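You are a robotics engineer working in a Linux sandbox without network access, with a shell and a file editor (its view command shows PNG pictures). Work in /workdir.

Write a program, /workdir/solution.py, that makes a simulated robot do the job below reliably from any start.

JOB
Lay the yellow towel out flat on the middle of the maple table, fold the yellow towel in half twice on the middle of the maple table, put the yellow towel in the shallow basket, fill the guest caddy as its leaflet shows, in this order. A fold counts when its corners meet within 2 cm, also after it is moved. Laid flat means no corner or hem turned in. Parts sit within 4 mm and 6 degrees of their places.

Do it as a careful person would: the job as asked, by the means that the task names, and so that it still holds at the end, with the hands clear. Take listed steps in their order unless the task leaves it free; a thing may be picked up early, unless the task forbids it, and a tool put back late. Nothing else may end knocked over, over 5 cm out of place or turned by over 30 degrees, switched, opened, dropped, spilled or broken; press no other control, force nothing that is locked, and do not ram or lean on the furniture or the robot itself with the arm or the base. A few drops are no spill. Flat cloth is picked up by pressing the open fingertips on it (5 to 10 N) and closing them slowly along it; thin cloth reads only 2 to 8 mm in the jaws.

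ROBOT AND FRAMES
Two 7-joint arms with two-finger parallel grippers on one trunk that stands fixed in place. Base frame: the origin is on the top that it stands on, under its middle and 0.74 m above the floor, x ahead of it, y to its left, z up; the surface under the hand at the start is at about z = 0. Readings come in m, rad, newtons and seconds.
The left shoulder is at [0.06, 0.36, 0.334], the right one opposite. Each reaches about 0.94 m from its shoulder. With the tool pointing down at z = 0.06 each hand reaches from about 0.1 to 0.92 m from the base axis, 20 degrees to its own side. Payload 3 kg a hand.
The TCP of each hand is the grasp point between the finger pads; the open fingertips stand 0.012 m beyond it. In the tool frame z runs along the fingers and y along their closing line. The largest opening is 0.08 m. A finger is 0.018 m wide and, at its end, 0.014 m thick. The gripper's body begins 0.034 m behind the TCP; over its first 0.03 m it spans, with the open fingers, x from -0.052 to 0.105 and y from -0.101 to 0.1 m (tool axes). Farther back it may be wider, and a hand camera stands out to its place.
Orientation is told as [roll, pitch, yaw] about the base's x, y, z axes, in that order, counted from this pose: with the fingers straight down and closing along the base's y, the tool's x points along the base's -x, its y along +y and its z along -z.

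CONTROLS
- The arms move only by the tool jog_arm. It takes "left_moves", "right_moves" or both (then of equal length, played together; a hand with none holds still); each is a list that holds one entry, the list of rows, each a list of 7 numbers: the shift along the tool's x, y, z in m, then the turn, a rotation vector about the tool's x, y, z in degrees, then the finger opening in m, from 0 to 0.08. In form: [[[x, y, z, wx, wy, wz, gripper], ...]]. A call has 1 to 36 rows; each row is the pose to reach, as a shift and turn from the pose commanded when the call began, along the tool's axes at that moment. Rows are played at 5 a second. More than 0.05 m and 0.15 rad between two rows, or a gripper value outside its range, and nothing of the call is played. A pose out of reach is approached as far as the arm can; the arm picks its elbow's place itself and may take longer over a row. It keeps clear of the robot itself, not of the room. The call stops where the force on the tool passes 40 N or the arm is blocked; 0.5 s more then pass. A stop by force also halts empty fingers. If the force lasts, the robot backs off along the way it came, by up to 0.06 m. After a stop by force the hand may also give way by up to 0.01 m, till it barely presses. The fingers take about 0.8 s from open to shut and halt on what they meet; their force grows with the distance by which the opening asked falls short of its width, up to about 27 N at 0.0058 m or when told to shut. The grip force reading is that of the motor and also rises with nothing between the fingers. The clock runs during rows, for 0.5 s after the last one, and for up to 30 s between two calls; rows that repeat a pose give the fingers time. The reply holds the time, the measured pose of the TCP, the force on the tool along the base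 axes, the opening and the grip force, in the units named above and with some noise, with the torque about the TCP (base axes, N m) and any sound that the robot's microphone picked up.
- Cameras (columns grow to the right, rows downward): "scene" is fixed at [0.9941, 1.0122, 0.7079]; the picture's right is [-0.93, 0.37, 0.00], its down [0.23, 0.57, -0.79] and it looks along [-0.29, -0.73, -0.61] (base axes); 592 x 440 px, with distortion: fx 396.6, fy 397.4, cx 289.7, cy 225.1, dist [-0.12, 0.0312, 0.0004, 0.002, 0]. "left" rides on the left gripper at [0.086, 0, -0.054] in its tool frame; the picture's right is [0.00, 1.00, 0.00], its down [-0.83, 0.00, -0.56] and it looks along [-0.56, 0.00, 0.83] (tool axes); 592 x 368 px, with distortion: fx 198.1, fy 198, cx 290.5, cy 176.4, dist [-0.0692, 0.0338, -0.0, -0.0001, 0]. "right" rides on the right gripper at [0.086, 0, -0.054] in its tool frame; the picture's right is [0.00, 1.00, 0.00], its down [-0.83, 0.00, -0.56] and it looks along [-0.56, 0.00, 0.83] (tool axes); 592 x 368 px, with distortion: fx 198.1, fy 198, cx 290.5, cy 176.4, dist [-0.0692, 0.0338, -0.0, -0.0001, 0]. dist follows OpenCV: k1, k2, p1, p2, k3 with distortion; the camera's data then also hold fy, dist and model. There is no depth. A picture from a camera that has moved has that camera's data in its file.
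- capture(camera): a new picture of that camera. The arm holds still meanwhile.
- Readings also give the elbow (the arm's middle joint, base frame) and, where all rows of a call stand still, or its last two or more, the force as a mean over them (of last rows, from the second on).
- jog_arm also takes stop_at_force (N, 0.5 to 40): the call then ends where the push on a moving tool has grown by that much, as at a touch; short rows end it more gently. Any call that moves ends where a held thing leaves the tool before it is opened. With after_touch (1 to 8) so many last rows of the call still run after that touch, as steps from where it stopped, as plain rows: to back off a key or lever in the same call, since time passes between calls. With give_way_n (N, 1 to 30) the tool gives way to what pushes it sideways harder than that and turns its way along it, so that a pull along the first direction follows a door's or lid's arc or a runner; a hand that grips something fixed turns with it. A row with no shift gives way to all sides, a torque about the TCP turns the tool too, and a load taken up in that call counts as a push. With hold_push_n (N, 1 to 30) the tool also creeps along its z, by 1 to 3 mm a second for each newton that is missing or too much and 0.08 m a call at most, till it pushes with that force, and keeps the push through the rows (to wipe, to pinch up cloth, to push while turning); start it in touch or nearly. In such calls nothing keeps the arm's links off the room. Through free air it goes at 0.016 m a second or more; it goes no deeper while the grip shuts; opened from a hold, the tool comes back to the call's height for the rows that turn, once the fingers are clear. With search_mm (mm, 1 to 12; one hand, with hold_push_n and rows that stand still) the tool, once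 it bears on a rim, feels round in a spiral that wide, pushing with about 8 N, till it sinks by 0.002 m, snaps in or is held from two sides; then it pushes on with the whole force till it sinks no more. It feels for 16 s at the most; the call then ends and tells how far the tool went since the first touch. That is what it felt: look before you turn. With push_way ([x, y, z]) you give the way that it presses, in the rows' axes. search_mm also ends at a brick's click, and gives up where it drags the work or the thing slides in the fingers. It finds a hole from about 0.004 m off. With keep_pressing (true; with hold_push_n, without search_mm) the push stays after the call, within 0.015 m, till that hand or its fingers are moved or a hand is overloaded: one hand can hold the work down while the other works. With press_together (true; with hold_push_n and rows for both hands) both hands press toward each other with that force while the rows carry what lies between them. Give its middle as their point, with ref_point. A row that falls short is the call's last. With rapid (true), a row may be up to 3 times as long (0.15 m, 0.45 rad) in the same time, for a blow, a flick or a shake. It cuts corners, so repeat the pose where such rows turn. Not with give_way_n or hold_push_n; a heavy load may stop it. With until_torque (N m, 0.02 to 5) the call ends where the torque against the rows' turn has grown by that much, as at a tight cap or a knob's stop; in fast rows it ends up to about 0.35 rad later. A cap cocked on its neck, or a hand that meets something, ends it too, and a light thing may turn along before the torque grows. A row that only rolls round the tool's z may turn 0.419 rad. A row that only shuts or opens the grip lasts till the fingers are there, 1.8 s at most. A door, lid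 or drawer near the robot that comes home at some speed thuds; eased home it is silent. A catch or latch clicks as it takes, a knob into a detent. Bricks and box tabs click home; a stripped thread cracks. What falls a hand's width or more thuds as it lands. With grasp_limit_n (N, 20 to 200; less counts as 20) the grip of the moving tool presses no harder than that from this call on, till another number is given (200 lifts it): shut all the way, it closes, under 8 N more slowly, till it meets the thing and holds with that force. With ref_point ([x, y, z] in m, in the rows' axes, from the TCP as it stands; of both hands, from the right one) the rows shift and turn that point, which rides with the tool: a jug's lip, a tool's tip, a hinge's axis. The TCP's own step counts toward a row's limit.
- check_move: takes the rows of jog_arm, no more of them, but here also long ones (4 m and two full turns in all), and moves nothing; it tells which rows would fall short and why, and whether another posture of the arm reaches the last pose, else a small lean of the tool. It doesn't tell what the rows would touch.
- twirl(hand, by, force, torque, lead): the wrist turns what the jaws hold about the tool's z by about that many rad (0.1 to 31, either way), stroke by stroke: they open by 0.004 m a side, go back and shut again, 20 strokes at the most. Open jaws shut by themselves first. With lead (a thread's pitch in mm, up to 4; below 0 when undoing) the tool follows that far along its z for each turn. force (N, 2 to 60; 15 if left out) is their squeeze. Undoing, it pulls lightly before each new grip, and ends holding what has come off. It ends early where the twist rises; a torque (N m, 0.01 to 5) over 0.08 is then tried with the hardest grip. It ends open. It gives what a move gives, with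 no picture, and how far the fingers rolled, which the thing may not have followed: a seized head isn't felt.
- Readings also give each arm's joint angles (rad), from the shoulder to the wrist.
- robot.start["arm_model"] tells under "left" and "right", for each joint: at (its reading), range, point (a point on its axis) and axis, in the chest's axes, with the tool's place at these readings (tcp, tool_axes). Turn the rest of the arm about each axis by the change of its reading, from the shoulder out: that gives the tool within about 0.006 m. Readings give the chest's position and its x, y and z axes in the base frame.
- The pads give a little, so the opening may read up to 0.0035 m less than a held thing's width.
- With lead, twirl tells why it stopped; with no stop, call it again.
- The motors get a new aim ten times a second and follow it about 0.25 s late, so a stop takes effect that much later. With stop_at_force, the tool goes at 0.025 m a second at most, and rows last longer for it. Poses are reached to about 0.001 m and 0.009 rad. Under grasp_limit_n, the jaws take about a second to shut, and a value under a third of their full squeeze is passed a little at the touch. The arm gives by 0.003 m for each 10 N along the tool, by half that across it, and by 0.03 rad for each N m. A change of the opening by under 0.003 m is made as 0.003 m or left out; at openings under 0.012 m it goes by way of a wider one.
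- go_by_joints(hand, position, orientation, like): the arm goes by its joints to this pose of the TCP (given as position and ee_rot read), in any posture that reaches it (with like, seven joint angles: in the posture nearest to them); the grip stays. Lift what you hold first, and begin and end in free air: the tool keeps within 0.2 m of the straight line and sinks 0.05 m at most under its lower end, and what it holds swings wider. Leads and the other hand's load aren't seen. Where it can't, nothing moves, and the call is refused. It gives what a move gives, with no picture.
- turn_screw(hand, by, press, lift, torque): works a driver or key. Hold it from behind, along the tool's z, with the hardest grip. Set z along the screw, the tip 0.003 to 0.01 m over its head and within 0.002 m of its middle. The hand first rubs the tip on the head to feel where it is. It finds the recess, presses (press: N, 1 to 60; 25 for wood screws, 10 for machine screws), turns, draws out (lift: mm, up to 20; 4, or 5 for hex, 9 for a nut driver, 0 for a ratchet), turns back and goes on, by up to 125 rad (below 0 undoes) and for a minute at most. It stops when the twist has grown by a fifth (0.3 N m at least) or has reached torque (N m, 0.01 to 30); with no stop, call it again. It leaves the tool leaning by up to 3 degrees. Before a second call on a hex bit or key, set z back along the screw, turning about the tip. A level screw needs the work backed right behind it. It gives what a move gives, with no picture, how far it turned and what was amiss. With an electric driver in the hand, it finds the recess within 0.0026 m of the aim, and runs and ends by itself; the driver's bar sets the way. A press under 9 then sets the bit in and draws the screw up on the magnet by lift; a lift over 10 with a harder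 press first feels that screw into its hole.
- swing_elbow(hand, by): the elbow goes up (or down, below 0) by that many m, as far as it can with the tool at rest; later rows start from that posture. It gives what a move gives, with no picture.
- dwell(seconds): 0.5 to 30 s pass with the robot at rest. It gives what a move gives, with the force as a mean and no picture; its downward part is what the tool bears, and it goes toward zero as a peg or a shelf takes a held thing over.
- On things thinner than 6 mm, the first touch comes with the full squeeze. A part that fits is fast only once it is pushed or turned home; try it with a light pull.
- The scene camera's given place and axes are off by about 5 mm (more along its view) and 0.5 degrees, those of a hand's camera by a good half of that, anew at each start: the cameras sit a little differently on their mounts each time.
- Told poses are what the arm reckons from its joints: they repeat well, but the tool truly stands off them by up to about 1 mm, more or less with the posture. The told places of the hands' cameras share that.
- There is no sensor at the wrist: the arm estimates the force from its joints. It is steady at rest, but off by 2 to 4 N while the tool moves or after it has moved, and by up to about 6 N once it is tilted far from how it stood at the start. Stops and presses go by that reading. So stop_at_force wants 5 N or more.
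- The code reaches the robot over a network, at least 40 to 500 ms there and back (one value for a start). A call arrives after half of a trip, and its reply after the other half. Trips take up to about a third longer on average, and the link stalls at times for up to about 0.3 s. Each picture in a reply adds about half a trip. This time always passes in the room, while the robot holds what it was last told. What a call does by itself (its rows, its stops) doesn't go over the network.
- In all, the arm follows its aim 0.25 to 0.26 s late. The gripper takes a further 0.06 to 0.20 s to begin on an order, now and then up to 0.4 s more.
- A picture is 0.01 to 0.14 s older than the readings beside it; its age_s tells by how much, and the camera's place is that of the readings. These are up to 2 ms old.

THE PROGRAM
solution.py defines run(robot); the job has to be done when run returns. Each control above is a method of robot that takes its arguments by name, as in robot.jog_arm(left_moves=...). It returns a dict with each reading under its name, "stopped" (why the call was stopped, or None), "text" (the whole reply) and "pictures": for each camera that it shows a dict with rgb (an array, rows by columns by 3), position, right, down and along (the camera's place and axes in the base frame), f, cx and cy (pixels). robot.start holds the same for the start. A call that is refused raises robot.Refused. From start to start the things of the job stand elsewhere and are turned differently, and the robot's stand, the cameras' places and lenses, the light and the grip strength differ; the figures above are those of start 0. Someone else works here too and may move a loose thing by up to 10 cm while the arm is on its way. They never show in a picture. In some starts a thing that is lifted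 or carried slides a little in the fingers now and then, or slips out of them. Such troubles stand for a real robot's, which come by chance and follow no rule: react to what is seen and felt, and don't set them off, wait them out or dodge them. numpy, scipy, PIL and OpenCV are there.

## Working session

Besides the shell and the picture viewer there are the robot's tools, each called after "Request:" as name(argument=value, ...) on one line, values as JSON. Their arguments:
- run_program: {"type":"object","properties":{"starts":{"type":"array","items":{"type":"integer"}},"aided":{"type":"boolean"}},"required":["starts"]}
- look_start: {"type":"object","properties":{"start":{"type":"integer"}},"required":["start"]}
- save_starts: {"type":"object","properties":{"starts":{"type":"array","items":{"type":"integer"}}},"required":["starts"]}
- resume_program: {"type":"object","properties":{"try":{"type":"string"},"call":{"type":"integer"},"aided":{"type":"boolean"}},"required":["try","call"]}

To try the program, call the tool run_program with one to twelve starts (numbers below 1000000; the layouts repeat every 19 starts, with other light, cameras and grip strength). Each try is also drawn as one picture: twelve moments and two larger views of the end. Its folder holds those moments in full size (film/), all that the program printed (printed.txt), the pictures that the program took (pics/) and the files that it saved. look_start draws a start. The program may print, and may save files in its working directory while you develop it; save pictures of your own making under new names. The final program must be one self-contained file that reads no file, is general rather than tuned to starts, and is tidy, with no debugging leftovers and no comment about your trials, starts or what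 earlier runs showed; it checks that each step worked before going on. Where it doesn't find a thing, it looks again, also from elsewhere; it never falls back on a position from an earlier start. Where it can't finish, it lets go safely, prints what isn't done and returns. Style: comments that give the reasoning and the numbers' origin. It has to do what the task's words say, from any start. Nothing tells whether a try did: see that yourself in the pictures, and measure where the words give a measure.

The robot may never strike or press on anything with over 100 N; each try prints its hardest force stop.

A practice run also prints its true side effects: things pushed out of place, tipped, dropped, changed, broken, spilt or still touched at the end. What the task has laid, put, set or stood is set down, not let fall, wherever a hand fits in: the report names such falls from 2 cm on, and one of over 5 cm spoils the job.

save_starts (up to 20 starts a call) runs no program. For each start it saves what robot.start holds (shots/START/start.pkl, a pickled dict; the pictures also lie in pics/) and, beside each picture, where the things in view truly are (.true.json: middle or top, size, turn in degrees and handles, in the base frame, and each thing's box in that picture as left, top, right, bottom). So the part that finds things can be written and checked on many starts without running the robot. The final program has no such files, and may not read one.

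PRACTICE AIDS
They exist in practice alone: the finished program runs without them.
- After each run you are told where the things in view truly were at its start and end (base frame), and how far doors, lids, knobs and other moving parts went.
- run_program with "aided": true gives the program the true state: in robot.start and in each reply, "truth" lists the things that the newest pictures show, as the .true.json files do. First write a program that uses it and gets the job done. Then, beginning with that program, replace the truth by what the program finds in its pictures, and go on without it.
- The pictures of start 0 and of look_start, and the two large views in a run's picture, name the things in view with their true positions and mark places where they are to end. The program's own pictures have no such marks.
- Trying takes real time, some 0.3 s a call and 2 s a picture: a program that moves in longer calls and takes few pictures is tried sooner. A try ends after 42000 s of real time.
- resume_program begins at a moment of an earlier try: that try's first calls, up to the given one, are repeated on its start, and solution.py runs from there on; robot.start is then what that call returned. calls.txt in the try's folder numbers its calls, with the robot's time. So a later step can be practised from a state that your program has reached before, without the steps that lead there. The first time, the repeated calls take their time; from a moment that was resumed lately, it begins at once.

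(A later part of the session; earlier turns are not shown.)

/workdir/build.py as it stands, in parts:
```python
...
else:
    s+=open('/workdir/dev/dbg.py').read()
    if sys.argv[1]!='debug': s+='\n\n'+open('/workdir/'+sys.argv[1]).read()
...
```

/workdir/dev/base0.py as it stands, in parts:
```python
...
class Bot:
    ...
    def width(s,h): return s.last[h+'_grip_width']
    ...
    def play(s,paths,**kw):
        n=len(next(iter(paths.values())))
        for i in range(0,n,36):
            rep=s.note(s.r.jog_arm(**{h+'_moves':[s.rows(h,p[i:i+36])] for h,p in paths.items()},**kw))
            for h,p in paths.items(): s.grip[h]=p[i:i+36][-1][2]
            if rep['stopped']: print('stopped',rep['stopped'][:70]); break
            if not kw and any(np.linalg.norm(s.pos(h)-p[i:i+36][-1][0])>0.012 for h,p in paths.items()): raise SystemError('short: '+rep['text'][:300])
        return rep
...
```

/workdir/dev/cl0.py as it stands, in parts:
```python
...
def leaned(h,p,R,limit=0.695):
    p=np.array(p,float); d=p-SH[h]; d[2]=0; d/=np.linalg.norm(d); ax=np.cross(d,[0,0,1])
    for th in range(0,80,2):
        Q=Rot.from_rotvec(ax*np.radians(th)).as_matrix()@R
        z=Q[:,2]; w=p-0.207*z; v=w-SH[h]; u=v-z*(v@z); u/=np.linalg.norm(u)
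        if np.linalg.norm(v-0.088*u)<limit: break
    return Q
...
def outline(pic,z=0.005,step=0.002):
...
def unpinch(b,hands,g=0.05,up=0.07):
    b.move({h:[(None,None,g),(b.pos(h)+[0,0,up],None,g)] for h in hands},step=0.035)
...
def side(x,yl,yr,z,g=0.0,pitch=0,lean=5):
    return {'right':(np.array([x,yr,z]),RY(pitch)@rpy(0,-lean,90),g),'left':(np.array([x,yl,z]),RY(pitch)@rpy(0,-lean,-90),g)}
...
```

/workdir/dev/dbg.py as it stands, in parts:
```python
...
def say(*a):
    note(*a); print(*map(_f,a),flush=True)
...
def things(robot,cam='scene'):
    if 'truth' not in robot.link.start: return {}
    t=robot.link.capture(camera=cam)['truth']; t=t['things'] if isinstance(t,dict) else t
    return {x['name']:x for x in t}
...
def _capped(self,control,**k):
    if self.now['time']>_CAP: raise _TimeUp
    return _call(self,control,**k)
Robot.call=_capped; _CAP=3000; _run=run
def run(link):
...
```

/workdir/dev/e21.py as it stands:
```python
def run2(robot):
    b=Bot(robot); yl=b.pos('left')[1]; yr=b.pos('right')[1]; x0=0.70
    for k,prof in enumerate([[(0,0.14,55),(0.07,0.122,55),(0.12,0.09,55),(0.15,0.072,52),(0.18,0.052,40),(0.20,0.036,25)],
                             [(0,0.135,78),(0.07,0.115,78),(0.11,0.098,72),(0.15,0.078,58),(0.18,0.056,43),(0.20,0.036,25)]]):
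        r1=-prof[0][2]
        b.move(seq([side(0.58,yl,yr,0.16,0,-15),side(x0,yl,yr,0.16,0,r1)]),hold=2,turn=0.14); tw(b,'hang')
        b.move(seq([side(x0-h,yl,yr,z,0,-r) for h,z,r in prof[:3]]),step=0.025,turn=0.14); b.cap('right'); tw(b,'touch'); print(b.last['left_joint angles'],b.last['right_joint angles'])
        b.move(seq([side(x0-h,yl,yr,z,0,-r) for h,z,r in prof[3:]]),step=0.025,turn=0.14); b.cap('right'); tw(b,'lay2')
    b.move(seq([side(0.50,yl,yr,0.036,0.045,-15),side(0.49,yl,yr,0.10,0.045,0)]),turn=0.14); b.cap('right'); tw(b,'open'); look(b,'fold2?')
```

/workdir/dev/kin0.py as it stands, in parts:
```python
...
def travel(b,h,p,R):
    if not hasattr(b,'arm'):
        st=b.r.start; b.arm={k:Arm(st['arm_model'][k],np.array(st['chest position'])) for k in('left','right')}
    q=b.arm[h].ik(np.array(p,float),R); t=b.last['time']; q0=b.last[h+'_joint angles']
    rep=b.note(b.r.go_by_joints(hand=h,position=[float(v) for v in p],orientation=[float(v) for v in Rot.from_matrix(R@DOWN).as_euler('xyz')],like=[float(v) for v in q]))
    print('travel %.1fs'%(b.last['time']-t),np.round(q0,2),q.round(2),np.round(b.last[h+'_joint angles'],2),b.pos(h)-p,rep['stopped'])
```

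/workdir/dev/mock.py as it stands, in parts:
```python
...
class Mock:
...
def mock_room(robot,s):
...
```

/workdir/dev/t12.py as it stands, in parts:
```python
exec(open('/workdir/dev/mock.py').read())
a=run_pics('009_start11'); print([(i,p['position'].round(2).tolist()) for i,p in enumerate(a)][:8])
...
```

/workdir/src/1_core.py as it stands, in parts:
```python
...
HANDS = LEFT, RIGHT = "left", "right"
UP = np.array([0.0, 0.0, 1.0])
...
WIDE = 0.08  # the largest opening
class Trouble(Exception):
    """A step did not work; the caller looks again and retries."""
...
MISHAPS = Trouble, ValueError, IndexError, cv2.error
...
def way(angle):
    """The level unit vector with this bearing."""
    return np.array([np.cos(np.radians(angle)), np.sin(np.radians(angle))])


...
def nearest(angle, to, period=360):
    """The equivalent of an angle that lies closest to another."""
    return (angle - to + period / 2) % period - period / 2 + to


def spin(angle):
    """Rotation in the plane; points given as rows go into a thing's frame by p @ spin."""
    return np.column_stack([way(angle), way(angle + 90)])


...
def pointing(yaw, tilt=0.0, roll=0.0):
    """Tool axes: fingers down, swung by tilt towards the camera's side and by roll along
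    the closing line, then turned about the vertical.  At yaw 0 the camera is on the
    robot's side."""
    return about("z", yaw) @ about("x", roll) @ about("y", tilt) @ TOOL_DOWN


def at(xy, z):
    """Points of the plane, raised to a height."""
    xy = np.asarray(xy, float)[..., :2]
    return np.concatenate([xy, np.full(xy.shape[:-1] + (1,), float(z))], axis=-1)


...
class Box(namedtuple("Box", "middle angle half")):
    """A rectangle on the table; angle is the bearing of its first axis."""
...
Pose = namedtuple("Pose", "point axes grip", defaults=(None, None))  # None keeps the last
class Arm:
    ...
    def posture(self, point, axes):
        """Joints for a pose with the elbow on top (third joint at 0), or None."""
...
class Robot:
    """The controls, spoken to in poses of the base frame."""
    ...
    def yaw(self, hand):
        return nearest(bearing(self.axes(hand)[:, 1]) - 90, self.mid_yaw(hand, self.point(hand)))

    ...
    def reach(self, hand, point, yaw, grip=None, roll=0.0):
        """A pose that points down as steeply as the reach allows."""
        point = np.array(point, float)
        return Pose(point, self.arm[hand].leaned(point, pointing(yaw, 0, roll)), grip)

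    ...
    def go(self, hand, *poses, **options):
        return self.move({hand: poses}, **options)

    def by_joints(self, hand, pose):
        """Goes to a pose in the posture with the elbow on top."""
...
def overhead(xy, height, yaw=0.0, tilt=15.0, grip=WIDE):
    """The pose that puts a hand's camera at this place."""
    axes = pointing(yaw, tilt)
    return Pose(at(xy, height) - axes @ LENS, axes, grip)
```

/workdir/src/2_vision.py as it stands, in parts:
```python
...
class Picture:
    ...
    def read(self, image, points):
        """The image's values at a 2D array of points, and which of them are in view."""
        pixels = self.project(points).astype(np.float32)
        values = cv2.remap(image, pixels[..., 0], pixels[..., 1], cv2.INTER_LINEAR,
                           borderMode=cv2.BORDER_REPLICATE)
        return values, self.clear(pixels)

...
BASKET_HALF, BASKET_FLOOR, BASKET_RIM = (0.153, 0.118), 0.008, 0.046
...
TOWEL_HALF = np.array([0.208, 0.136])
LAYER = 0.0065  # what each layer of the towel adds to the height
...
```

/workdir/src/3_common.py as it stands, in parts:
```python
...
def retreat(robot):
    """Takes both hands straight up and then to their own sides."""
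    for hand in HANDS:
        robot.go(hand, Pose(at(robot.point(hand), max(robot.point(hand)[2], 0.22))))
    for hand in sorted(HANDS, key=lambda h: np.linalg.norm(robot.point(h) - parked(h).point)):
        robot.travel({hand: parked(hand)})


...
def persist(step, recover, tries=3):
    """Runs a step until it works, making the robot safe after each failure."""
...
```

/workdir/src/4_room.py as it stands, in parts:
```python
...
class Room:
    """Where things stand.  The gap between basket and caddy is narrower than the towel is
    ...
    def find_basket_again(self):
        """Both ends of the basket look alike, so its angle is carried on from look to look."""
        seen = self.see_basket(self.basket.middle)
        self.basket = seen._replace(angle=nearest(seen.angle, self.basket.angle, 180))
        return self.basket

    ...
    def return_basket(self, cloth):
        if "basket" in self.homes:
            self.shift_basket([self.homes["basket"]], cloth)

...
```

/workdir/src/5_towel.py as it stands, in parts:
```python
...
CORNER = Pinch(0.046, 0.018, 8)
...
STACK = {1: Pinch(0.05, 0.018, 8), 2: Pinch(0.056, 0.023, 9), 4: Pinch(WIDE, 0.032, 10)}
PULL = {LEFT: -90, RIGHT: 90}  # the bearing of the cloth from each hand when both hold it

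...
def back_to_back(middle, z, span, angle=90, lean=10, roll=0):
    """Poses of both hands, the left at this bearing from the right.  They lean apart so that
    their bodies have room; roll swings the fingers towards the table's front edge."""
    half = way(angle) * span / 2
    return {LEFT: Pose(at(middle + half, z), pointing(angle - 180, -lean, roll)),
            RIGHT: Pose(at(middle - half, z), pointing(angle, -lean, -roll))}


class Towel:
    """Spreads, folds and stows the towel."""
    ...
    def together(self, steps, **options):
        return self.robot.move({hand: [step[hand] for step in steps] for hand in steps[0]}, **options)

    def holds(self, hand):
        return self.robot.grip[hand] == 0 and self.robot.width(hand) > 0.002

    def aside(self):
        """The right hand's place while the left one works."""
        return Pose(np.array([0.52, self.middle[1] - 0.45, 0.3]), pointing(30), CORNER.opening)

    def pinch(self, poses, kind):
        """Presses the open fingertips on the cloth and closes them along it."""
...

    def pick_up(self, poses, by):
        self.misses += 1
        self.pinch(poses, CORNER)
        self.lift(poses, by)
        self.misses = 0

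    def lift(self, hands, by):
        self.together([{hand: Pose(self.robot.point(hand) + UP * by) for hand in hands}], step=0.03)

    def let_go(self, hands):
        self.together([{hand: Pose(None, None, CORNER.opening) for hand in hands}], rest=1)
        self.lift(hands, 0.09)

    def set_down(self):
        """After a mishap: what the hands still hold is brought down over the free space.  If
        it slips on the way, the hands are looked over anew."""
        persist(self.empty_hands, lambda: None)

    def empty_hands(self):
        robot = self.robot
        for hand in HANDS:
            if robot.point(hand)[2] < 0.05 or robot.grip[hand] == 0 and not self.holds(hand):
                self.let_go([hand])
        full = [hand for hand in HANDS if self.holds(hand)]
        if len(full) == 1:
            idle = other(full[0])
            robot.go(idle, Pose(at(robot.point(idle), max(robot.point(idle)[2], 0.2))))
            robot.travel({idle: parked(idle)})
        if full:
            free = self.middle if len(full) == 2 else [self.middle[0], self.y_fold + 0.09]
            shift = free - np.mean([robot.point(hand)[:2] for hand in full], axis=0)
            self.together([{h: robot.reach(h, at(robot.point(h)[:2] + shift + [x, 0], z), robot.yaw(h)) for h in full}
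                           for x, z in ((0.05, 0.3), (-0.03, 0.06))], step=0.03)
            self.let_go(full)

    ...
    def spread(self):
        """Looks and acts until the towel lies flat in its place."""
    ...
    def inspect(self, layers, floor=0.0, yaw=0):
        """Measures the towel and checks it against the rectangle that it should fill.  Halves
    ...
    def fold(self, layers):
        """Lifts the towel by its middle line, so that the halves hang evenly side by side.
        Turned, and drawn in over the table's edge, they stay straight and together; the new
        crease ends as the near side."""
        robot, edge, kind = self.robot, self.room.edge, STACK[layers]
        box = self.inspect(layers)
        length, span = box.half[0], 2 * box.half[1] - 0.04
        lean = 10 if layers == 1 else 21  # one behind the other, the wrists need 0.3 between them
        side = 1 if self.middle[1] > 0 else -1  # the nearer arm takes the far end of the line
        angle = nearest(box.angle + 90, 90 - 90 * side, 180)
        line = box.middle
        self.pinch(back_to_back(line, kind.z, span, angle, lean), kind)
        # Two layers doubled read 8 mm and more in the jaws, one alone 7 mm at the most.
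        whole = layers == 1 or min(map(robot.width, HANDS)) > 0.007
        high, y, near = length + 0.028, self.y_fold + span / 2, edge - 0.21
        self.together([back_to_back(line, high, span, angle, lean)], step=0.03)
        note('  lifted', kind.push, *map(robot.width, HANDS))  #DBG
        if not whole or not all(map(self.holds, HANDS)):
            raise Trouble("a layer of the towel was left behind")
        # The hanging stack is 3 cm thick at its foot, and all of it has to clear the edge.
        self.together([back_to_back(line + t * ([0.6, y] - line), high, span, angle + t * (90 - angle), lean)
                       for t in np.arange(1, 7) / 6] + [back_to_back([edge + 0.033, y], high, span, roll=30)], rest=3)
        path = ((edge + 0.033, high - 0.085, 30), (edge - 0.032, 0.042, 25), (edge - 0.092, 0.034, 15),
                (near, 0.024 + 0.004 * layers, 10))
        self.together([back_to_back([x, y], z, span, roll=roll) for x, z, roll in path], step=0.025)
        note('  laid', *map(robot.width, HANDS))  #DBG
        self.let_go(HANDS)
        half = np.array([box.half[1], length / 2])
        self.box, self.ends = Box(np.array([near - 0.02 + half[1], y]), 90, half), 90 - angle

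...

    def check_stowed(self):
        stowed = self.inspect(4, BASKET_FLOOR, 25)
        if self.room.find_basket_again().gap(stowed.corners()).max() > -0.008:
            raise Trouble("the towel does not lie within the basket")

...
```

```bash
cd /workdir; for d in runs/03[89]_* runs/04[0-3]_* runs/058_* runs/059_* runs/067_*; do n=$(cat $d/log.txt $d/printed.txt 2>/dev/null | grep -c "seated"); t=$(cat $d/log.txt $d/printed.txt 2>/dev/null | grep -i "^trouble" | grep -i "shampoo\|wash\|lotion\|candle\|dish\|soap\|cup\|caddy\|left the tool" | sort | uniq -c | cut -c5-90 | tr '\n' ';'); echo "${d#runs/} $n $t"; done | cut -c1-260; grep -v merit runs/067_start603/log.txt | grep -A14 "^dish grip" | cut -c1-160 | head -30
```

```text
038_start190 0 
038_start191 0 
038_start192 0 
038_start193 0 
038_start194 0 
038_start195 0 
038_start196 0 
038_start197 0 
038_start198 0 
038_start199 0 
039_start203 0 
039_start205 0 
039_start206 0 
039_start207 0 
039_start214 0 
040_start190 3 
040_start191 3   2 TROUBLE the candle does not sit in its place;
041_start190 4   2 TROUBLE the dish is no longer where it stood;
041_start191 0 
041_start192 2   2 TROUBLE the lotion does not sit in its place;
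041_start193 4   2 TROUBLE the dish is no longer where it stood;
041_start194 4   2 TROUBLE the dish is no longer where it stood;
041_start196 4   2 TROUBLE the dish is no longer where it stood;
041_start205 4   2 TROUBLE the dish is no longer where it stood;
041_start206 0   2 TROUBLE the shampoo is no longer where it stood;
042_start191 7 
042_start192 1   2 TROUBLE stopped in row 4 (right hand): the held thing left the tool; the commanded;
042_start206 3   2 TROUBLE the candle does not sit in its place;
042_start214 7 
043_start192 7   2 Trouble: stopped in row 4 (right hand): the held thing left the tool; the commande;  2 Trouble: the dish did not go down into its seat.;
043_start214 7   2 Trouble: the dish did not go down into its seat.;
043_start300 7   2 Trouble: the cup did not go down into its seat.;
043_start301 7   2 Trouble: the candle did not go down into its seat.;
043_start302 7  10 Trouble: the dish did not go down into its seat.;
043_start303 7 
043_start304 7 
043_start305 7 
058_start399 7   2 Trouble: stopped in row 4 (right hand): the held thing left the tool; the commande;  2 Trouble: stopped in row 4 (right hand): the held thing left the tool; the commande;  1 Trouble: the shampoo did not go down into its seat.;  1 Trouble: th
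058_start400 7   5 Trouble: stopped in row 3 (right hand): the held thing left the tool; the commande;  5 Trouble: stopped in row 3 (right hand): the held thing left the tool; the commande;
058_start401 0 
058_start402 7 
058_start403 7   3 Trouble: stopped in row 3 (right hand): the held thing left the tool; the commande;  3 Trouble: stopped in row 3 (right hand): the held thing left the tool; the commande;  1 Trouble: stopped in row 4 (right hand): the held thing left the too
058_start404 7   1 Trouble: stopped in row 3 (left hand): the held thing left the tool; the commanded;  1 Trouble: stopped in row 3 (left hand): the held thing left the tool; the commanded;  2 Trouble: stopped in row 4 (left hand): the held thing left the tool
058_start405 7 
058_start406 7   1 Trouble: stopped in row 4 (right hand): the held thing left the tool; the commande;  1 Trouble: stopped in row 4 (right hand): the held thing left the tool; the commande;  1 Trouble: the shampoo did not go down into its seat.;  1 Trouble: th
058_start408 7   5 Trouble: stopped in row 3 (left hand): the held thing left the tool; the commanded;  5 Trouble: stopped in row 3 (left hand): the held thing left the tool; the commanded;  1 Trouble: stopped in row 4 (left hand): the held thing left the tool
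058_start412 7   2 Trouble: stopped in row 4 (right hand): the held thing left the tool; the commande;  2 Trouble: stopped in row 4 (right hand): the held thing left the tool; the commande;
058_start414 0 
058_start415 7   1 Trouble: the dish did not go down into its seat.;  1 Trouble: the dish did not go down into its seat. ;
059_start500 0   1 Trouble: stopped in row 3 (left hand): the held thing left the tool; the commanded;  1 Trouble: stopped in row 3 (left hand): the held thing left the tool; the commanded;
059_start501 0   1 Trouble: stopped in row 3 (left hand): the held thing left the tool; the commanded;  1 Trouble: stopped in row 3 (left hand): the held thing left the tool; the commanded;  1 Trouble: stopped in row 3 (right hand): the held thing left the too
059_start502 0   1 Trouble: stopped in row 3 (left hand): the held thing left the tool; the commanded;  1 Trouble: stopped in row 3 (left hand): the held thing left the tool; the commanded;
059_start503 0   2 Trouble: stopped in row 3 (left hand): the held thing left the tool; the commanded;  2 Trouble: stopped in row 3 (left hand): the held thing left the tool; the commanded;  1 Trouble: stopped in row 6 (left hand): the held thing left the tool
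059_start504 0   1 Trouble: stopped in row 3 (left hand): the held thing left the tool; the commanded;  1 Trouble: stopped in row 3 (left hand): the held thing left the tool; the commanded;
059_start505 7   1 Trouble: stopped in row 3 (right hand): the held thing left the tool; the commande;  1 Trouble: stopped in row 3 (right hand): the held thing left the tool; the commande;  1 Trouble: the body wash did not go down into its seat.;  1 Trouble: 
059_start506 0   1 Trouble: stopped in row 3 (left hand): the held thing left the tool; the commanded;  1 Trouble: stopped in row 3 (left hand): the held thing left the tool; the commanded;
059_start507 0 
059_start508 3   1 Trouble: stopped in row 3 (right hand): the held thing left the tool; the commande;  1 Trouble: stopped in row 3 (right hand): the held thing left the tool; the commande;  1 Trouble: the candle did not go down into its seat.;  1 Trouble: the
059_start509 0   1 Trouble: stopped in row 3 (right hand): the held thing left the tool; the commande;  1 Trouble: stopped in row 3 (right hand): the held thing left the tool; the commande;  1 Trouble: stopped in row 4 (right hand): the held thing left the too
059_start510 7   1 Trouble: stopped in row 3 (left hand): the held thing left the tool; the commanded;  1 Trouble: stopped in row 3 (left hand): the held thing left the tool; the commanded;  1 Trouble: stopped in row 4 (right hand): the held thing left the too
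059_start511 7 
067_start600 7 
067_start601 0 
067_start602 0 
067_start603 4   1 Trouble: stopped in row 4 (right hand): the held thing left the tool; the commande;  1 Trouble: stopped in row 4 (right hand): the held thing left the tool; the commande;  5 Trouble: the dish does not stand anywhere in sight.;  5 Trouble: th
067_start604 0   1 Trouble: stopped (right hand): the held thing left the tool; the commanded pose is;  1 Trouble: stopped (right hand): the held thing left the tool; the commanded pose is;
067_start605 0 
067_start606 0   1 Trouble: stopped in row 3 (right hand): the held thing left the tool; the commande;  1 Trouble: stopped in row 3 (right hand): the held thing left the tool; the commande;  1 Trouble: stopped in row 7 (left hand): the held thing left the tool
067_start607 7   1 Trouble: the cup did not go down into its seat.;  1 Trouble: the cup did not go down into its seat. ;
067_start608 0   2 Trouble: stopped in row 3 (left hand): the held thing left the tool; the commanded;  2 Trouble: stopped in row 3 (left hand): the held thing left the tool; the commanded;  1 Trouble: stopped in row 3 (right hand): the held thing left the too
067_start609 0   1 Trouble: stopped in row 3 (right hand): the held thing left the tool; the commande;  1 Trouble: stopped in row 3 (right hand): the held thing left the tool; the commande;
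067_start610 0 
067_start611 0   1 Trouble: stopped in row 3 (left hand): the held thing left the tool; the commanded;  1 Trouble: stopped in row 3 (left hand): the held thing left the tool; the commanded;
dish grip 150 180 -12 [8.0,3.9]
  measured 0.9219 [0.378,0.191,-0.607]
SHORT stopped in row 4 (right hand): the held thing left the tool; the commanded pose is now the measured one [0.642,-0.084,0.126,0.642,-0.084,0.126] [0.1,0.7,0
Trouble: stopped in row 4 (right hand): the held thing left the tool; the commanded pose is now the measured one. 
  T trouble t=507 [77.5,-3.9,-104.3] [0.72, -0.088, 0.022] [-0.005, 0.05] 153
Trouble: the dish does not stand anywhere in sight. 
  T trouble t=538 [227.8,130.1,-167.9] [0.72, -0.088, 0.022] [-0.005, 0.05] 153
Trouble: the dish does not stand anywhere in sight. 
  T trouble t=569 [229.4,132.9,-167.8] [0.72, -0.088, 0.022] [-0.005, 0.05] 153
Trouble: the dish does not stand anywhere in sight. 
  T trouble t=597 [227.4,130.1,-167.8] [0.72, -0.088, 0.022] [-0.005, 0.05] 153
Trouble: the dish does not stand anywhere in sight. 
  T trouble t=624 [230.1,132.3,-168.0] [0.72, -0.088, 0.022] [-0.005, 0.05] 153
Trouble: the dish does not stand anywhere in sight. 
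  T trouble t=651 [226.6,131.2,-167.6] [0.72, -0.088, 0.022] [-0.005, 0.05] 153
```

```bash
cd /workdir; python3 - <<'E'
p='src/5_towel.py'; s=open(p).read()
s=s.replace("""PULL = {LEFT""","""# By layers: how the hanging stack is drawn in, as x from the table's edge, z and the hands'
# roll.  A bend moves each layer along the next, so the thicker stack is kept straight longer.
DRAW_IN = {1: ((0.033, 0.151, 30), (-0.032, 0.042, 25), (-0.092, 0.034, 15), (-0.21, 0.028, 10)),
           2: ((0.033, 0.108, 30), (-0.092, 0.11, 30), (-0.142, 0.085, 25), (-0.182, 0.055, 20), (-0.2, 0.033, 15))}
PULL = {LEFT""")
s=s.replace('''    def pick_up(self, poses, by):''','''    def unpinch(self, hands, kind, ahead=(0, 0)):
        """Opening under pressure undoes a pinch.  If a way ahead is given, the hands follow
        it so that their rear fingers stay where they are."""
        robot, rows = self.robot, {}
        for hand in hands:
            point, axes, shut = robot.point(hand), robot.axes(hand), robot.width(hand)
            grips = np.r_[np.linspace(shut + 0.003, kind.opening, 9), kind.opening]
            rows[hand] = [Pose(point, axes, 0.0)] * 4 + [Pose(point + at(ahead, 0) * (g - shut) / 2, axes, g) for g in grips]
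        robot.play(rows, hold_push_n=kind.push)
        self.lift(hands, 0.09)

    def pick_up(self, poses, by):''')
s=s.replace('''        """After a mishap: what the hands still hold is brought down over the free space.  If
        it slips on the way, the hands are looked over anew."""
        persist(self.empty_hands, lambda: None)
''','''        """After a mishap: what the hands still hold is brought down over the free space.  If
        it slips on the way, the hands are looked over anew; if they are stuck, they open."""
        try:
            persist(self.empty_hands, lambda: None)
        except Trouble:
            self.together([{hand: Pose(None, None, CORNER.opening) for hand in HANDS}], rest=1)
''')
s=s.replace('''            self.together([{h: robot.reach(h, at(robot.point(h)[:2] + shift + [x, 0], z), robot.yaw(h)) for h in full}
                           for x, z in ((0.05, 0.3), (-0.03, 0.06))], step=0.03)
''','''            path = [{h: at(robot.point(h)[:2] + shift + [x, 0], z) for h in full} for x, z in ((0.03, 0.3), (-0.03, 0.06))]
            self.together([{h: Pose(p, robot.arm[h].leaned(p, robot.axes(h))) for h, p in step.items()} for step in path],
                          step=0.03)
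''')
a=s.index("        line = box.middle\n"); b=s.index("    def check_stowed")
s=s[:a]+'''        line, high, y = box.middle, length + 0.028, self.y_fold + span / 2
        self.pinch(back_to_back(line, kind.z, span, angle, lean), kind)
        # Two layers doubled read 8 mm and more in the jaws, one alone 7 mm at the most.
        if layers == 2 and min(map(robot.width, HANDS)) < 0.0075:
            self.unpinch(HANDS, kind)
            raise Trouble("a layer of the towel was left behind")
        self.together([back_to_back(line, high, span, angle, lean)], step=0.03)
        note('  lifted', *map(robot.width, HANDS))  #DBG
        # The hanging stack is 3 cm thick at its foot, and all of it has to clear the edge.
        path = DRAW_IN[layers]
        self.together([back_to_back(line + t * ([0.6, y] - line), high, span, angle + t * (90 - angle), lean)
                       for t in np.arange(1, 7) / 6] + [back_to_back([edge + path[0][0], y], high, span, roll=30)], rest=3)
        self.together([back_to_back([edge + x, y], z, span, roll=roll) for x, z, roll in path], step=0.025)
        note('  laid', *map(robot.width, HANDS))  #DBG
        self.let_go(HANDS)
        half = np.array([box.half[1], length / 2])
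        self.box, self.ends = Box(np.array([edge + path[-1][0] - 0.02 + half[1], y]), 90, half), 90 - angle

    # ---- stowing

    def stow(self):
        """The left hand pinches all four layers next to the last crease, where they are tied
        to each other, and draws the towel crosswise into the basket, from the far side."""
        box, basket = self.inspect(4), self.room.find_basket_again()
        self.carry(box, nearest(box.angle + 90, 180, 180), basket, 0.0)

    def carry(self, box, lead, basket, floor, inset=0.05, along=0.0, finish=-0.002):
        robot, kind = self.robot, STACK[4]
        aim = nearest(basket.angle + 90, 270, 180)
        along *= np.sign(way(self.ends) @ way(lead + 90))
        spot = box.middle + np.array([box.half[1] - inset, along]) @ spin(lead).T
        robot.by_joints(LEFT, Pose(at(spot, 0.15), pointing(lead - 270)))
        stack(self, 'start', lead)  #DBG
        self.pinch({LEFT: Pose(at(spot, kind.z + floor), pointing(lead - 270))}, kind)
        stack(self, 'pinch', lead)  #DBG
        low = robot.point(LEFT)[2] - floor + BASKET_FLOOR

        def over(u, z):
            return robot.reach(LEFT, at(basket.middle + np.array([u, along]) @ spin(aim).T, z), aim - 270)
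        robot.go(LEFT, Pose(at(spot, 0.06)), Pose(at(spot + 0.03 * way(lead), 0.165)), step=0.025)
        stack(self, 'hang ', lead)  #DBG
        robot.go(LEFT, over(-0.16, 0.165), over(-0.15, 0.135), over(-0.11, 0.13), step=0.035)
        # The loose edges brush over the rim, so they trail when they reach the floor.
        robot.go(LEFT, over(-0.085, 0.1), over(-0.05, 0.085), over(-0.03, 0.06), over(-0.017, 0.044), over(finish, low + 0.002), step=0.014)
        self.ends += aim - lead
        stack(self, 'down ', aim)  #DBG
        if not self.holds(LEFT):
            raise Trouble("the towel slid out of the fingers")
        self.unpinch([LEFT], kind, way(aim))
        stack(self, 'open ', aim)  #DBG
        self.box = Box(basket.middle, aim + 90, box.half)

'''+s[b:]
open(p,'w').write(s)
p='dev/dbg.py'; s=open(p).read()
s=s.replace("_CAP=3000","_CAP=560").replace("if self.now['time']>_CAP:","if self.now['time']>_CAP and 'truth' in self.link.start:")
s+='''
def stack(towel,tag,lead):
    robot=towel.robot
    if 'truth' not in robot.link.start: return note('S',tag,robot.width(LEFT)*1e3)
    t=things(robot,'scene').get('yellow towel') or things(robot,LEFT).get('yellow towel')
    if not t: return
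    C=np.array(t['own_corners'])*1000
    if tag=='start' and getattr(towel,'order',None) is None:
        o=np.argsort(C[:,2]); t_,h=o[3],o[2]
        if (t_-h)%2==0: h=o[1]
        towel.order=[(h+2)%4,(t_+2)%4,h,t_]
    C=C[towel.order]; m=C[1:3,:2].mean(0); v=-way(lead); u=way(lead+90); u=u*np.sign(u@way(towel.ends)); I=lambda a:' '.join('%3d'%round(x) for x in a)
    p=robot.point(LEFT)*1000; towel.gap=np.linalg.norm(C[:,None,:2]-C[:,:2],axis=-1).max()
    note('S %s out %s | along %s | z %s | gap %.0f | in %s tcp %.1f w %.1f open %.2f t=%.0f'%(tag,I((C[:,:2]-m)@v),I((C[:,:2]-m)@u),I(C[:,2]),towel.gap,I([(m-p[:2])@u,(m-p[:2])@v]),p[2],robot.width(LEFT)*1e3,t['lies_open'],robot.now['time']))
'''
open(p,'w').write(s)
E
cat > dev/m_c.py <<'E'
_whole=run
def pat(T,box,lead):
    robot=T.robot; spot=box.middle+(box.half[1]-.045)*way(lead); axes=pointing(lead-360)
    robot.travel({LEFT:Pose(at(spot,.1),axes,WIDE)}); robot.go(LEFT,Pose(at(spot,.06)))
    robot.go(LEFT,Pose(at(spot,.036)),step=.005,stop_at_force=8); T.lift([LEFT],.08); stack(T,'pat  ',lead)
def run(link):
    if 'truth' not in link.start: return _whole(link)
    robot=Robot(link); rng=np.random.default_rng()
    try:
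        room=persist(lambda:Room(robot),lambda:retreat(robot)); persist(room.clear,lambda:retreat(robot)); T=Towel(robot,room)
        def folds():
            T.spread(); T.box=Box(T.middle,90,TOWEL_HALF-[.004,0])
            for layers in (1,2): persist(lambda:T.fold(layers),T.set_down)
            T.box=T.inspect(4)
        persist(folds,T.set_down,3)
        room.return_basket(T.box.outline()); box=T.box; basket=room.find_basket_again(); lead=nearest(box.angle+90,180,180); floor=0.; half=box.half
        for k in range(5):
            v=dict(inset=float(rng.choice([.047,.055])),along=float(rng.choice([0,.025])),finish=float(rng.choice([-.005,.005]))); note('V',k,v)
            T.carry(box,lead,basket,floor,**v); floor=BASKET_FLOOR
            def look():
                box,flaw=T.measure(basket.middle,floor+4*LAYER-.003,25); note('M',(box.half-half)*2000,flaw*1000,(box.middle-basket.middle)@spin(T.box.angle-90)*1000,nearest(box.angle-T.box.angle,0,180)); return box
            box=look(); lead=nearest(box.angle+90,270,180)
            pat(T,box,lead); box=look(); lead=nearest(box.angle+90,270,180)
            if T.gap>32: break
    except _TimeUp: say('TIME UP')
    except MISHAPS as e: say('FAILED',repr(e))
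E
python3 build.py dev/m_c.py; cat > dev/t30.py <<'E'
exec(open('/workdir/dev/mock.py').read())
def note(*a): pass
def stack(*a): pass
exec(open('/workdir/dev/m_c.py').read().split('def run')[0].replace('_whole=run',''))
for s in range(19):
    m=Mock([]); robot=m.R=Robot(m); room=mock_room(robot,s); T=Towel(robot,room); print('layout',s,end=' ')
    oj=m.jog_arm; J=[]
    def jog(**k):
        r=oj(**k); J.append(r['left_joint angles']); return r
    m.jog_arm=jog
    def measure(xy,z,yaw=0):
        for turn in (0,180): robot.travel({RIGHT:T.aside(),LEFT:overhead(np.array([xy[0],max(xy[1],-.02)])-0.03*way(yaw-turn),.38,yaw-turn,15,None)})
        return T.box._replace(angle=nearest(T.box.angle,90,180)),0
    T.measure=measure
    try:
        T.box=Box(T.middle,90,TOWEL_HALF); T.fold(1); T.fold(2); b=T.box
        room.basket=room.homes['basket']
        def again():
            robot.travel({LEFT:overhead(room.basket.middle-[.03,0],.45,0,15,None)}); return room.basket
        room.find_basket_again=again; n=len(J); T.stow(); print('j7 %.2f %.2f'%(np.min(J[n+3:],0)[6],np.max(J[n+3:],0)[6]),end=' ')
        box,_=measure(room.basket.middle,0,25); lead=nearest(box.angle+90,270,180); pat(T,box,lead); measure(room.basket.middle,0,25); T.carry(box,lead,room.basket,.008); print(room.basket.middle,room.basket.angle)
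    except Trouble as e: print(e)
E
python3 dev/t30.py 2>&1 | grep -v "^stretch right" | cut -c1-150 | head -60
```

```text
1695 lines
layout 0 no posture left [0.669 0.226 0.11 ] [ 30.  -9. -95.]
WRIST JUMP left [0.648 0.226 0.11 ]
no posture left [0.549 0.226 0.044] [ 18. -10. -93.]
WRIST JUMP left [0.54  0.226 0.033]
j7 -2.58 0.15 [0.507 0.483] 20.0
layout 1 j7 -2.78 -0.27 [0.512 0.521] -9.0
layout 2 stretch right [0.773 0.155 0.236] 0.701
j7 -2.81 -0.17 [0.494 0.623] 18.0
layout 3 no posture left [0.669 0.232 0.11 ] [ 30.  -9. -95.]
WRIST JUMP left [0.648 0.232 0.11 ]
no posture left [0.549 0.232 0.044] [ 18. -10. -93.]
WRIST JUMP left [0.54  0.232 0.033]
j7 -2.59 -0.08 [0.534 0.545] 13.0
layout 4 WRIST JUMP left [0.648 0.265 0.11 ]
WRIST JUMP left [0.549 0.265 0.044]
j7 -2.67 -0.35 [0.522 0.573] -10.0
layout 5 stretch right [0.773 0.155 0.236] 0.701
j7 -2.81 -0.32 [0.484 0.58 ] 5.0
layout 6 no posture left [0.69  0.128 0.109] [ 30.  -9. -95.]
no posture left [0.54  0.128 0.033] [ 15. -10. -93.]
no posture left [0.54  0.128 0.033] [ 15. -10. -93.]
no posture left [0.54  0.128 0.033] [ 15. -10. -93.]
WRIST JUMP left [0.54  0.128 0.063]
j7 -2.39 0.30 [0.529 0.389] 17.0
layout 7 WRIST JUMP left [0.648 0.257 0.11 ]
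WRIST JUMP left [0.549 0.257 0.044]
j7 -2.65 -0.02 [0.478 0.44 ] 5.0
layout 8 no posture left [0.669 0.217 0.11 ] [ 30.  -9. -95.]
WRIST JUMP left [0.648 0.217 0.11 ]
WRIST JUMP left [0.54  0.217 0.033]
j7 -2.56 0.13 [0.499 0.412] 10.0
layout 9 stretch right [0.773 0.155 0.236] 0.701
j7 -2.81 -0.34 [0.531 0.569] -2.0
layout 10 stretch right [0.773 0.155 0.236] 0.701
j7 -2.81 -0.34 [0.548 0.574] -3.0
layout 11 stretch right [0.773 0.149 0.127] 0.7
j7 -2.79 -0.46 [0.489 0.637] 3.0
layout 12 no posture left [0.669 0.222 0.11 ] [ 30.  -9. -95.]
WRIST JUMP left [0.648 0.222 0.11 ]
no posture left [0.549 0.222 0.044] [ 18. -10. -93.]
WRIST JUMP left [0.54  0.222 0.033]
j7 -2.57 -0.15 [0.524 0.508] 5.0
layout 13 no posture left [0.669 0.228 0.11 ] [ 30.  -9. -95.]
WRIST JUMP left [0.648 0.228 0.11 ]
no posture left [0.549 0.228 0.044] [ 18. -10. -93.]
WRIST JUMP left [0.54  0.228 0.033]
j7 -2.58 -0.09 [0.546 0.413] -3.0
layout 14 j7 -2.78 -0.31 [0.479 0.561] 4.0
layout 15 no posture right [ 0.669 -0.233  0.11 ] [-30.  -9.  95.]
WRIST JUMP right [ 0.648 -0.233  0.11 ]
no posture right [ 0.549 -0.233  0.044] [-18. -10.  93.]
WRIST JUMP right [ 0.54  -0.233  0.033]
j7 -0.79 0.33 [0.512 0.164] -10.0
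layout 16 stretch right [0.773 0.155 0.236] 0.701
j7 -2.81 -0.32 [0.525 0.553] -25.0
layout 17 no posture left [0.69  0.199 0.109] [ 30.  -9. -95.]
WRIST JUMP left [0.669 0.199 0.11 ]
WRIST JUMP left [0.54  0.199 0.033]
j7 -2.52 -0.12 [0.504 0.428] -29.0
layout 18 no posture left [0.669 0.228 0.11 ] [ 30.  -9. -95.]
```

```bash
cd /workdir; cat > dev/t31.py <<'E'
exec(open('/workdir/dev/mock.py').read())
m=Mock([]); robot=m.R=Robot(m); A=robot.arm[LEFT]; print(A.low.round(2),A.high.round(2))
for y in (.128,.226,.32):
  for x,z in ((.773,.108),(.7,.11),(.648,.11),(.598,.085),(.558,.055),(.54,.033),(.708,.042),(.648,.034),(.53,.028)):
    row=[]
    for roll in (5,10,15,20,25,30,35):
        p=back_to_back([x,y-.084],z,.168,roll=roll)[LEFT]; j=A.posture(p.point,p.axes)
        row.append('   --    ' if j is None else '%4.1f %4.1f'%(j[4],j[5]))
    print(y,x,z,' | '.join(row))
E
python3 dev/t31.py
```

```text
[-2.86 -1.73 -2.86  0.1  -2.86 -0.58 -3.65] [2.86 1.73 2.86 3.04 2.86 3.12 2.08]
0.128 0.773 0.108  0.2  0.7 |  0.2  0.6 |  0.2  0.5 |  0.2  0.3 |  0.2  0.2 |  0.1  0.1 | -0.3 -0.1
0.128 0.7 0.11  0.2  0.6 |  0.2  0.5 |  0.2  0.3 |  0.2  0.2 |  0.2  0.1 | -0.3 -0.1 |  0.3 -0.2
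0.128 0.648 0.11  0.3  0.5 |  0.3  0.4 |  0.3  0.2 |  0.3  0.1 |  0.2 -0.0 |  0.3 -0.2 |  0.3 -0.3
0.128 0.598 0.085  0.4  0.4 |  0.4  0.2 |  0.4  0.1 |  0.6 -0.0 |  0.1 -0.2 |  0.2 -0.3 |  0.3 -0.4
0.128 0.558 0.055  0.5  0.3 |  0.6  0.1 |  0.8  0.0 | -0.2 -0.2 |  0.1 -0.3 |  0.2 -0.4 |    --    
0.128 0.54 0.033  0.6  0.2 |  0.8  0.1 |    --     | -0.1 -0.2 |  0.1 -0.4 |  0.2 -0.5 |    --    
0.128 0.708 0.042  0.3  0.5 |  0.3  0.4 |  0.3  0.2 |  0.3  0.1 |  0.5 -0.0 |  0.0 -0.2 |  0.2 -0.3
0.128 0.648 0.034  0.4  0.4 |  0.4  0.2 |  0.5  0.1 |  0.7  0.0 | -0.1 -0.2 |  0.1 -0.3 |  0.2 -0.4
0.128 0.53 0.028  0.7  0.2 |  0.9  0.1 | -0.7 -0.1 | -0.0 -0.3 |  0.1 -0.4 |    --     |    --    
0.226 0.773 0.108  0.2  0.7 |  0.3  0.6 |  0.3  0.4 |  0.3  0.3 |  0.4  0.2 |  0.7  0.1 |  1.1  0.0
0.226 0.7 0.11  0.3  0.6 |  0.3  0.4 |  0.4  0.3 |  0.5  0.2 |  0.7  0.1 |  1.2  0.0 | -0.4 -0.3
0.226 0.648 0.11  0.3  0.5 |  0.4  0.4 |  0.5  0.2 |  0.7  0.1 |  1.1  0.0 | -0.6 -0.2 | -0.2 -0.4
0.226 0.598 0.085  0.4  0.4 |  0.5  0.2 |  0.7  0.1 |  1.1  0.0 | -0.6 -0.2 | -0.2 -0.4 | -0.1 -0.5
0.226 0.558 0.055  0.6  0.3 |  0.8  0.1 |  1.2  0.1 | -0.7 -0.2 | -0.3 -0.4 | -0.1 -0.5 |    --    
0.226 0.54 0.033  0.7  0.2 |  1.1  0.1 |  1.5  0.1 | -0.4 -0.3 | -0.2 -0.4 |    --     |    --    
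0.226 0.708 0.042  0.3  0.5 |  0.4  0.4 |  0.5  0.2 |  0.7  0.1 |  1.1  0.0 | -0.7 -0.2 | -0.3 -0.3
0.226 0.648 0.034  0.4  0.4 |  0.5  0.2 |  0.8  0.1 |  1.1  0.1 | -0.7 -0.2 | -0.3 -0.4 | -0.1 -0.5
0.226 0.53 0.028  0.8  0.2 |  1.2  0.1 | -1.1 -0.2 | -0.4 -0.3 | -0.2 -0.5 |    --     |    --    
0.32 0.773 0.108  0.3  0.7 |  0.3  0.6 |  0.4  0.5 |  0.5  0.3 |  0.6  0.2 |  0.9  0.1 |  1.3  0.1
0.32 0.7 0.11  0.3  0.6 |  0.4  0.5 |  0.5  0.3 |  0.7  0.2 |  0.9  0.1 |  1.3  0.1 |  1.8  0.1
0.32 0.648 0.11  0.4  0.5 |  0.4  0.4 |  0.6  0.3 |  0.8  0.2 |  1.2  0.1 |  1.6  0.1 | -0.7 -0.4
0.32 0.598 0.085  0.5  0.4 |  0.6  0.3 |  0.9  0.2 |  1.2  0.1 |  1.7  0.1 | -0.6 -0.4 | -0.4 -0.5
0.32 0.558 0.055  0.6  0.3 |  0.9  0.2 |  1.2  0.1 |  1.7  0.1 | -0.6 -0.4 | -0.4 -0.5 |    --    
0.32 0.54 0.033  0.8  0.2 |  1.1  0.2 |  1.5  0.1 | -0.8 -0.3 | -0.5 -0.5 |    --     |    --    
0.32 0.708 0.042  0.4  0.5 |  0.5  0.4 |  0.6  0.3 |  0.9  0.2 |  1.2  0.1 |  1.6  0.1 |  2.0  0.1
0.32 0.648 0.034  0.5  0.4 |  0.6  0.3 |  0.9  0.2 |  1.2  0.1 |  1.6  0.1 |  2.1  0.1 | -0.5 -0.5
0.32 0.53 0.028  0.8  0.2 |  1.2  0.1 |  1.6  0.1 | -0.7 -0.3 | -0.5 -0.5 |    --     |    --    
```

```bash
cd /workdir; python3 - <<'E'
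p='src/5_towel.py'; s=open(p).read()
s=s.replace("((0.033, 0.108, 30), (-0.092, 0.11, 30), (-0.142, 0.085, 25), (-0.182, 0.055, 20), (-0.2, 0.033, 15))}","((0.033, 0.108, 30), (-0.092, 0.11, 21), (-0.142, 0.085, 17), (-0.182, 0.055, 13), (-0.2, 0.033, 10))}")
open(p,'w').write(s)
E
python3 dev/t30.py 2>&1 | grep -v "^stretch right" | cut -c1-100 | head -40; sed -i 's/_CAP=560/_CAP=520/' dev/dbg.py; python3 build.py dev/m_c.py
```

```text
layout 0 j7 -2.58 0.15 [0.507 0.483] 20.0
layout 1 j7 -2.78 -0.27 [0.512 0.521] -9.0
layout 2 stretch right [0.773 0.155 0.236] 0.701
j7 -2.81 -0.17 [0.494 0.623] 18.0
layout 3 j7 -2.59 -0.08 [0.534 0.545] 13.0
layout 4 j7 -2.67 -0.35 [0.522 0.573] -10.0
layout 5 stretch right [0.773 0.155 0.236] 0.701
j7 -2.81 -0.32 [0.484 0.58 ] 5.0
layout 6 j7 -2.39 0.30 [0.529 0.389] 17.0
layout 7 j7 -2.65 -0.02 [0.478 0.44 ] 5.0
layout 8 j7 -2.56 0.13 [0.499 0.412] 10.0
layout 9 stretch right [0.773 0.155 0.236] 0.701
j7 -2.81 -0.34 [0.531 0.569] -2.0
layout 10 stretch right [0.773 0.155 0.236] 0.701
j7 -2.81 -0.34 [0.548 0.574] -3.0
layout 11 stretch right [0.773 0.149 0.127] 0.7
j7 -2.79 -0.46 [0.489 0.637] 3.0
layout 12 j7 -2.57 -0.15 [0.524 0.508] 5.0
layout 13 j7 -2.58 -0.09 [0.546 0.413] -3.0
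layout 14 j7 -2.78 -0.31 [0.479 0.561] 4.0
layout 15 j7 -2.30 0.33 [0.512 0.164] -10.0
layout 16 stretch right [0.773 0.155 0.236] 0.701
j7 -2.81 -0.32 [0.525 0.553] -25.0
layout 17 j7 -2.52 -0.12 [0.504 0.428] -29.0
layout 18 j7 -2.58 -0.27 [0.511 0.521] -12.0
1695 lines
```

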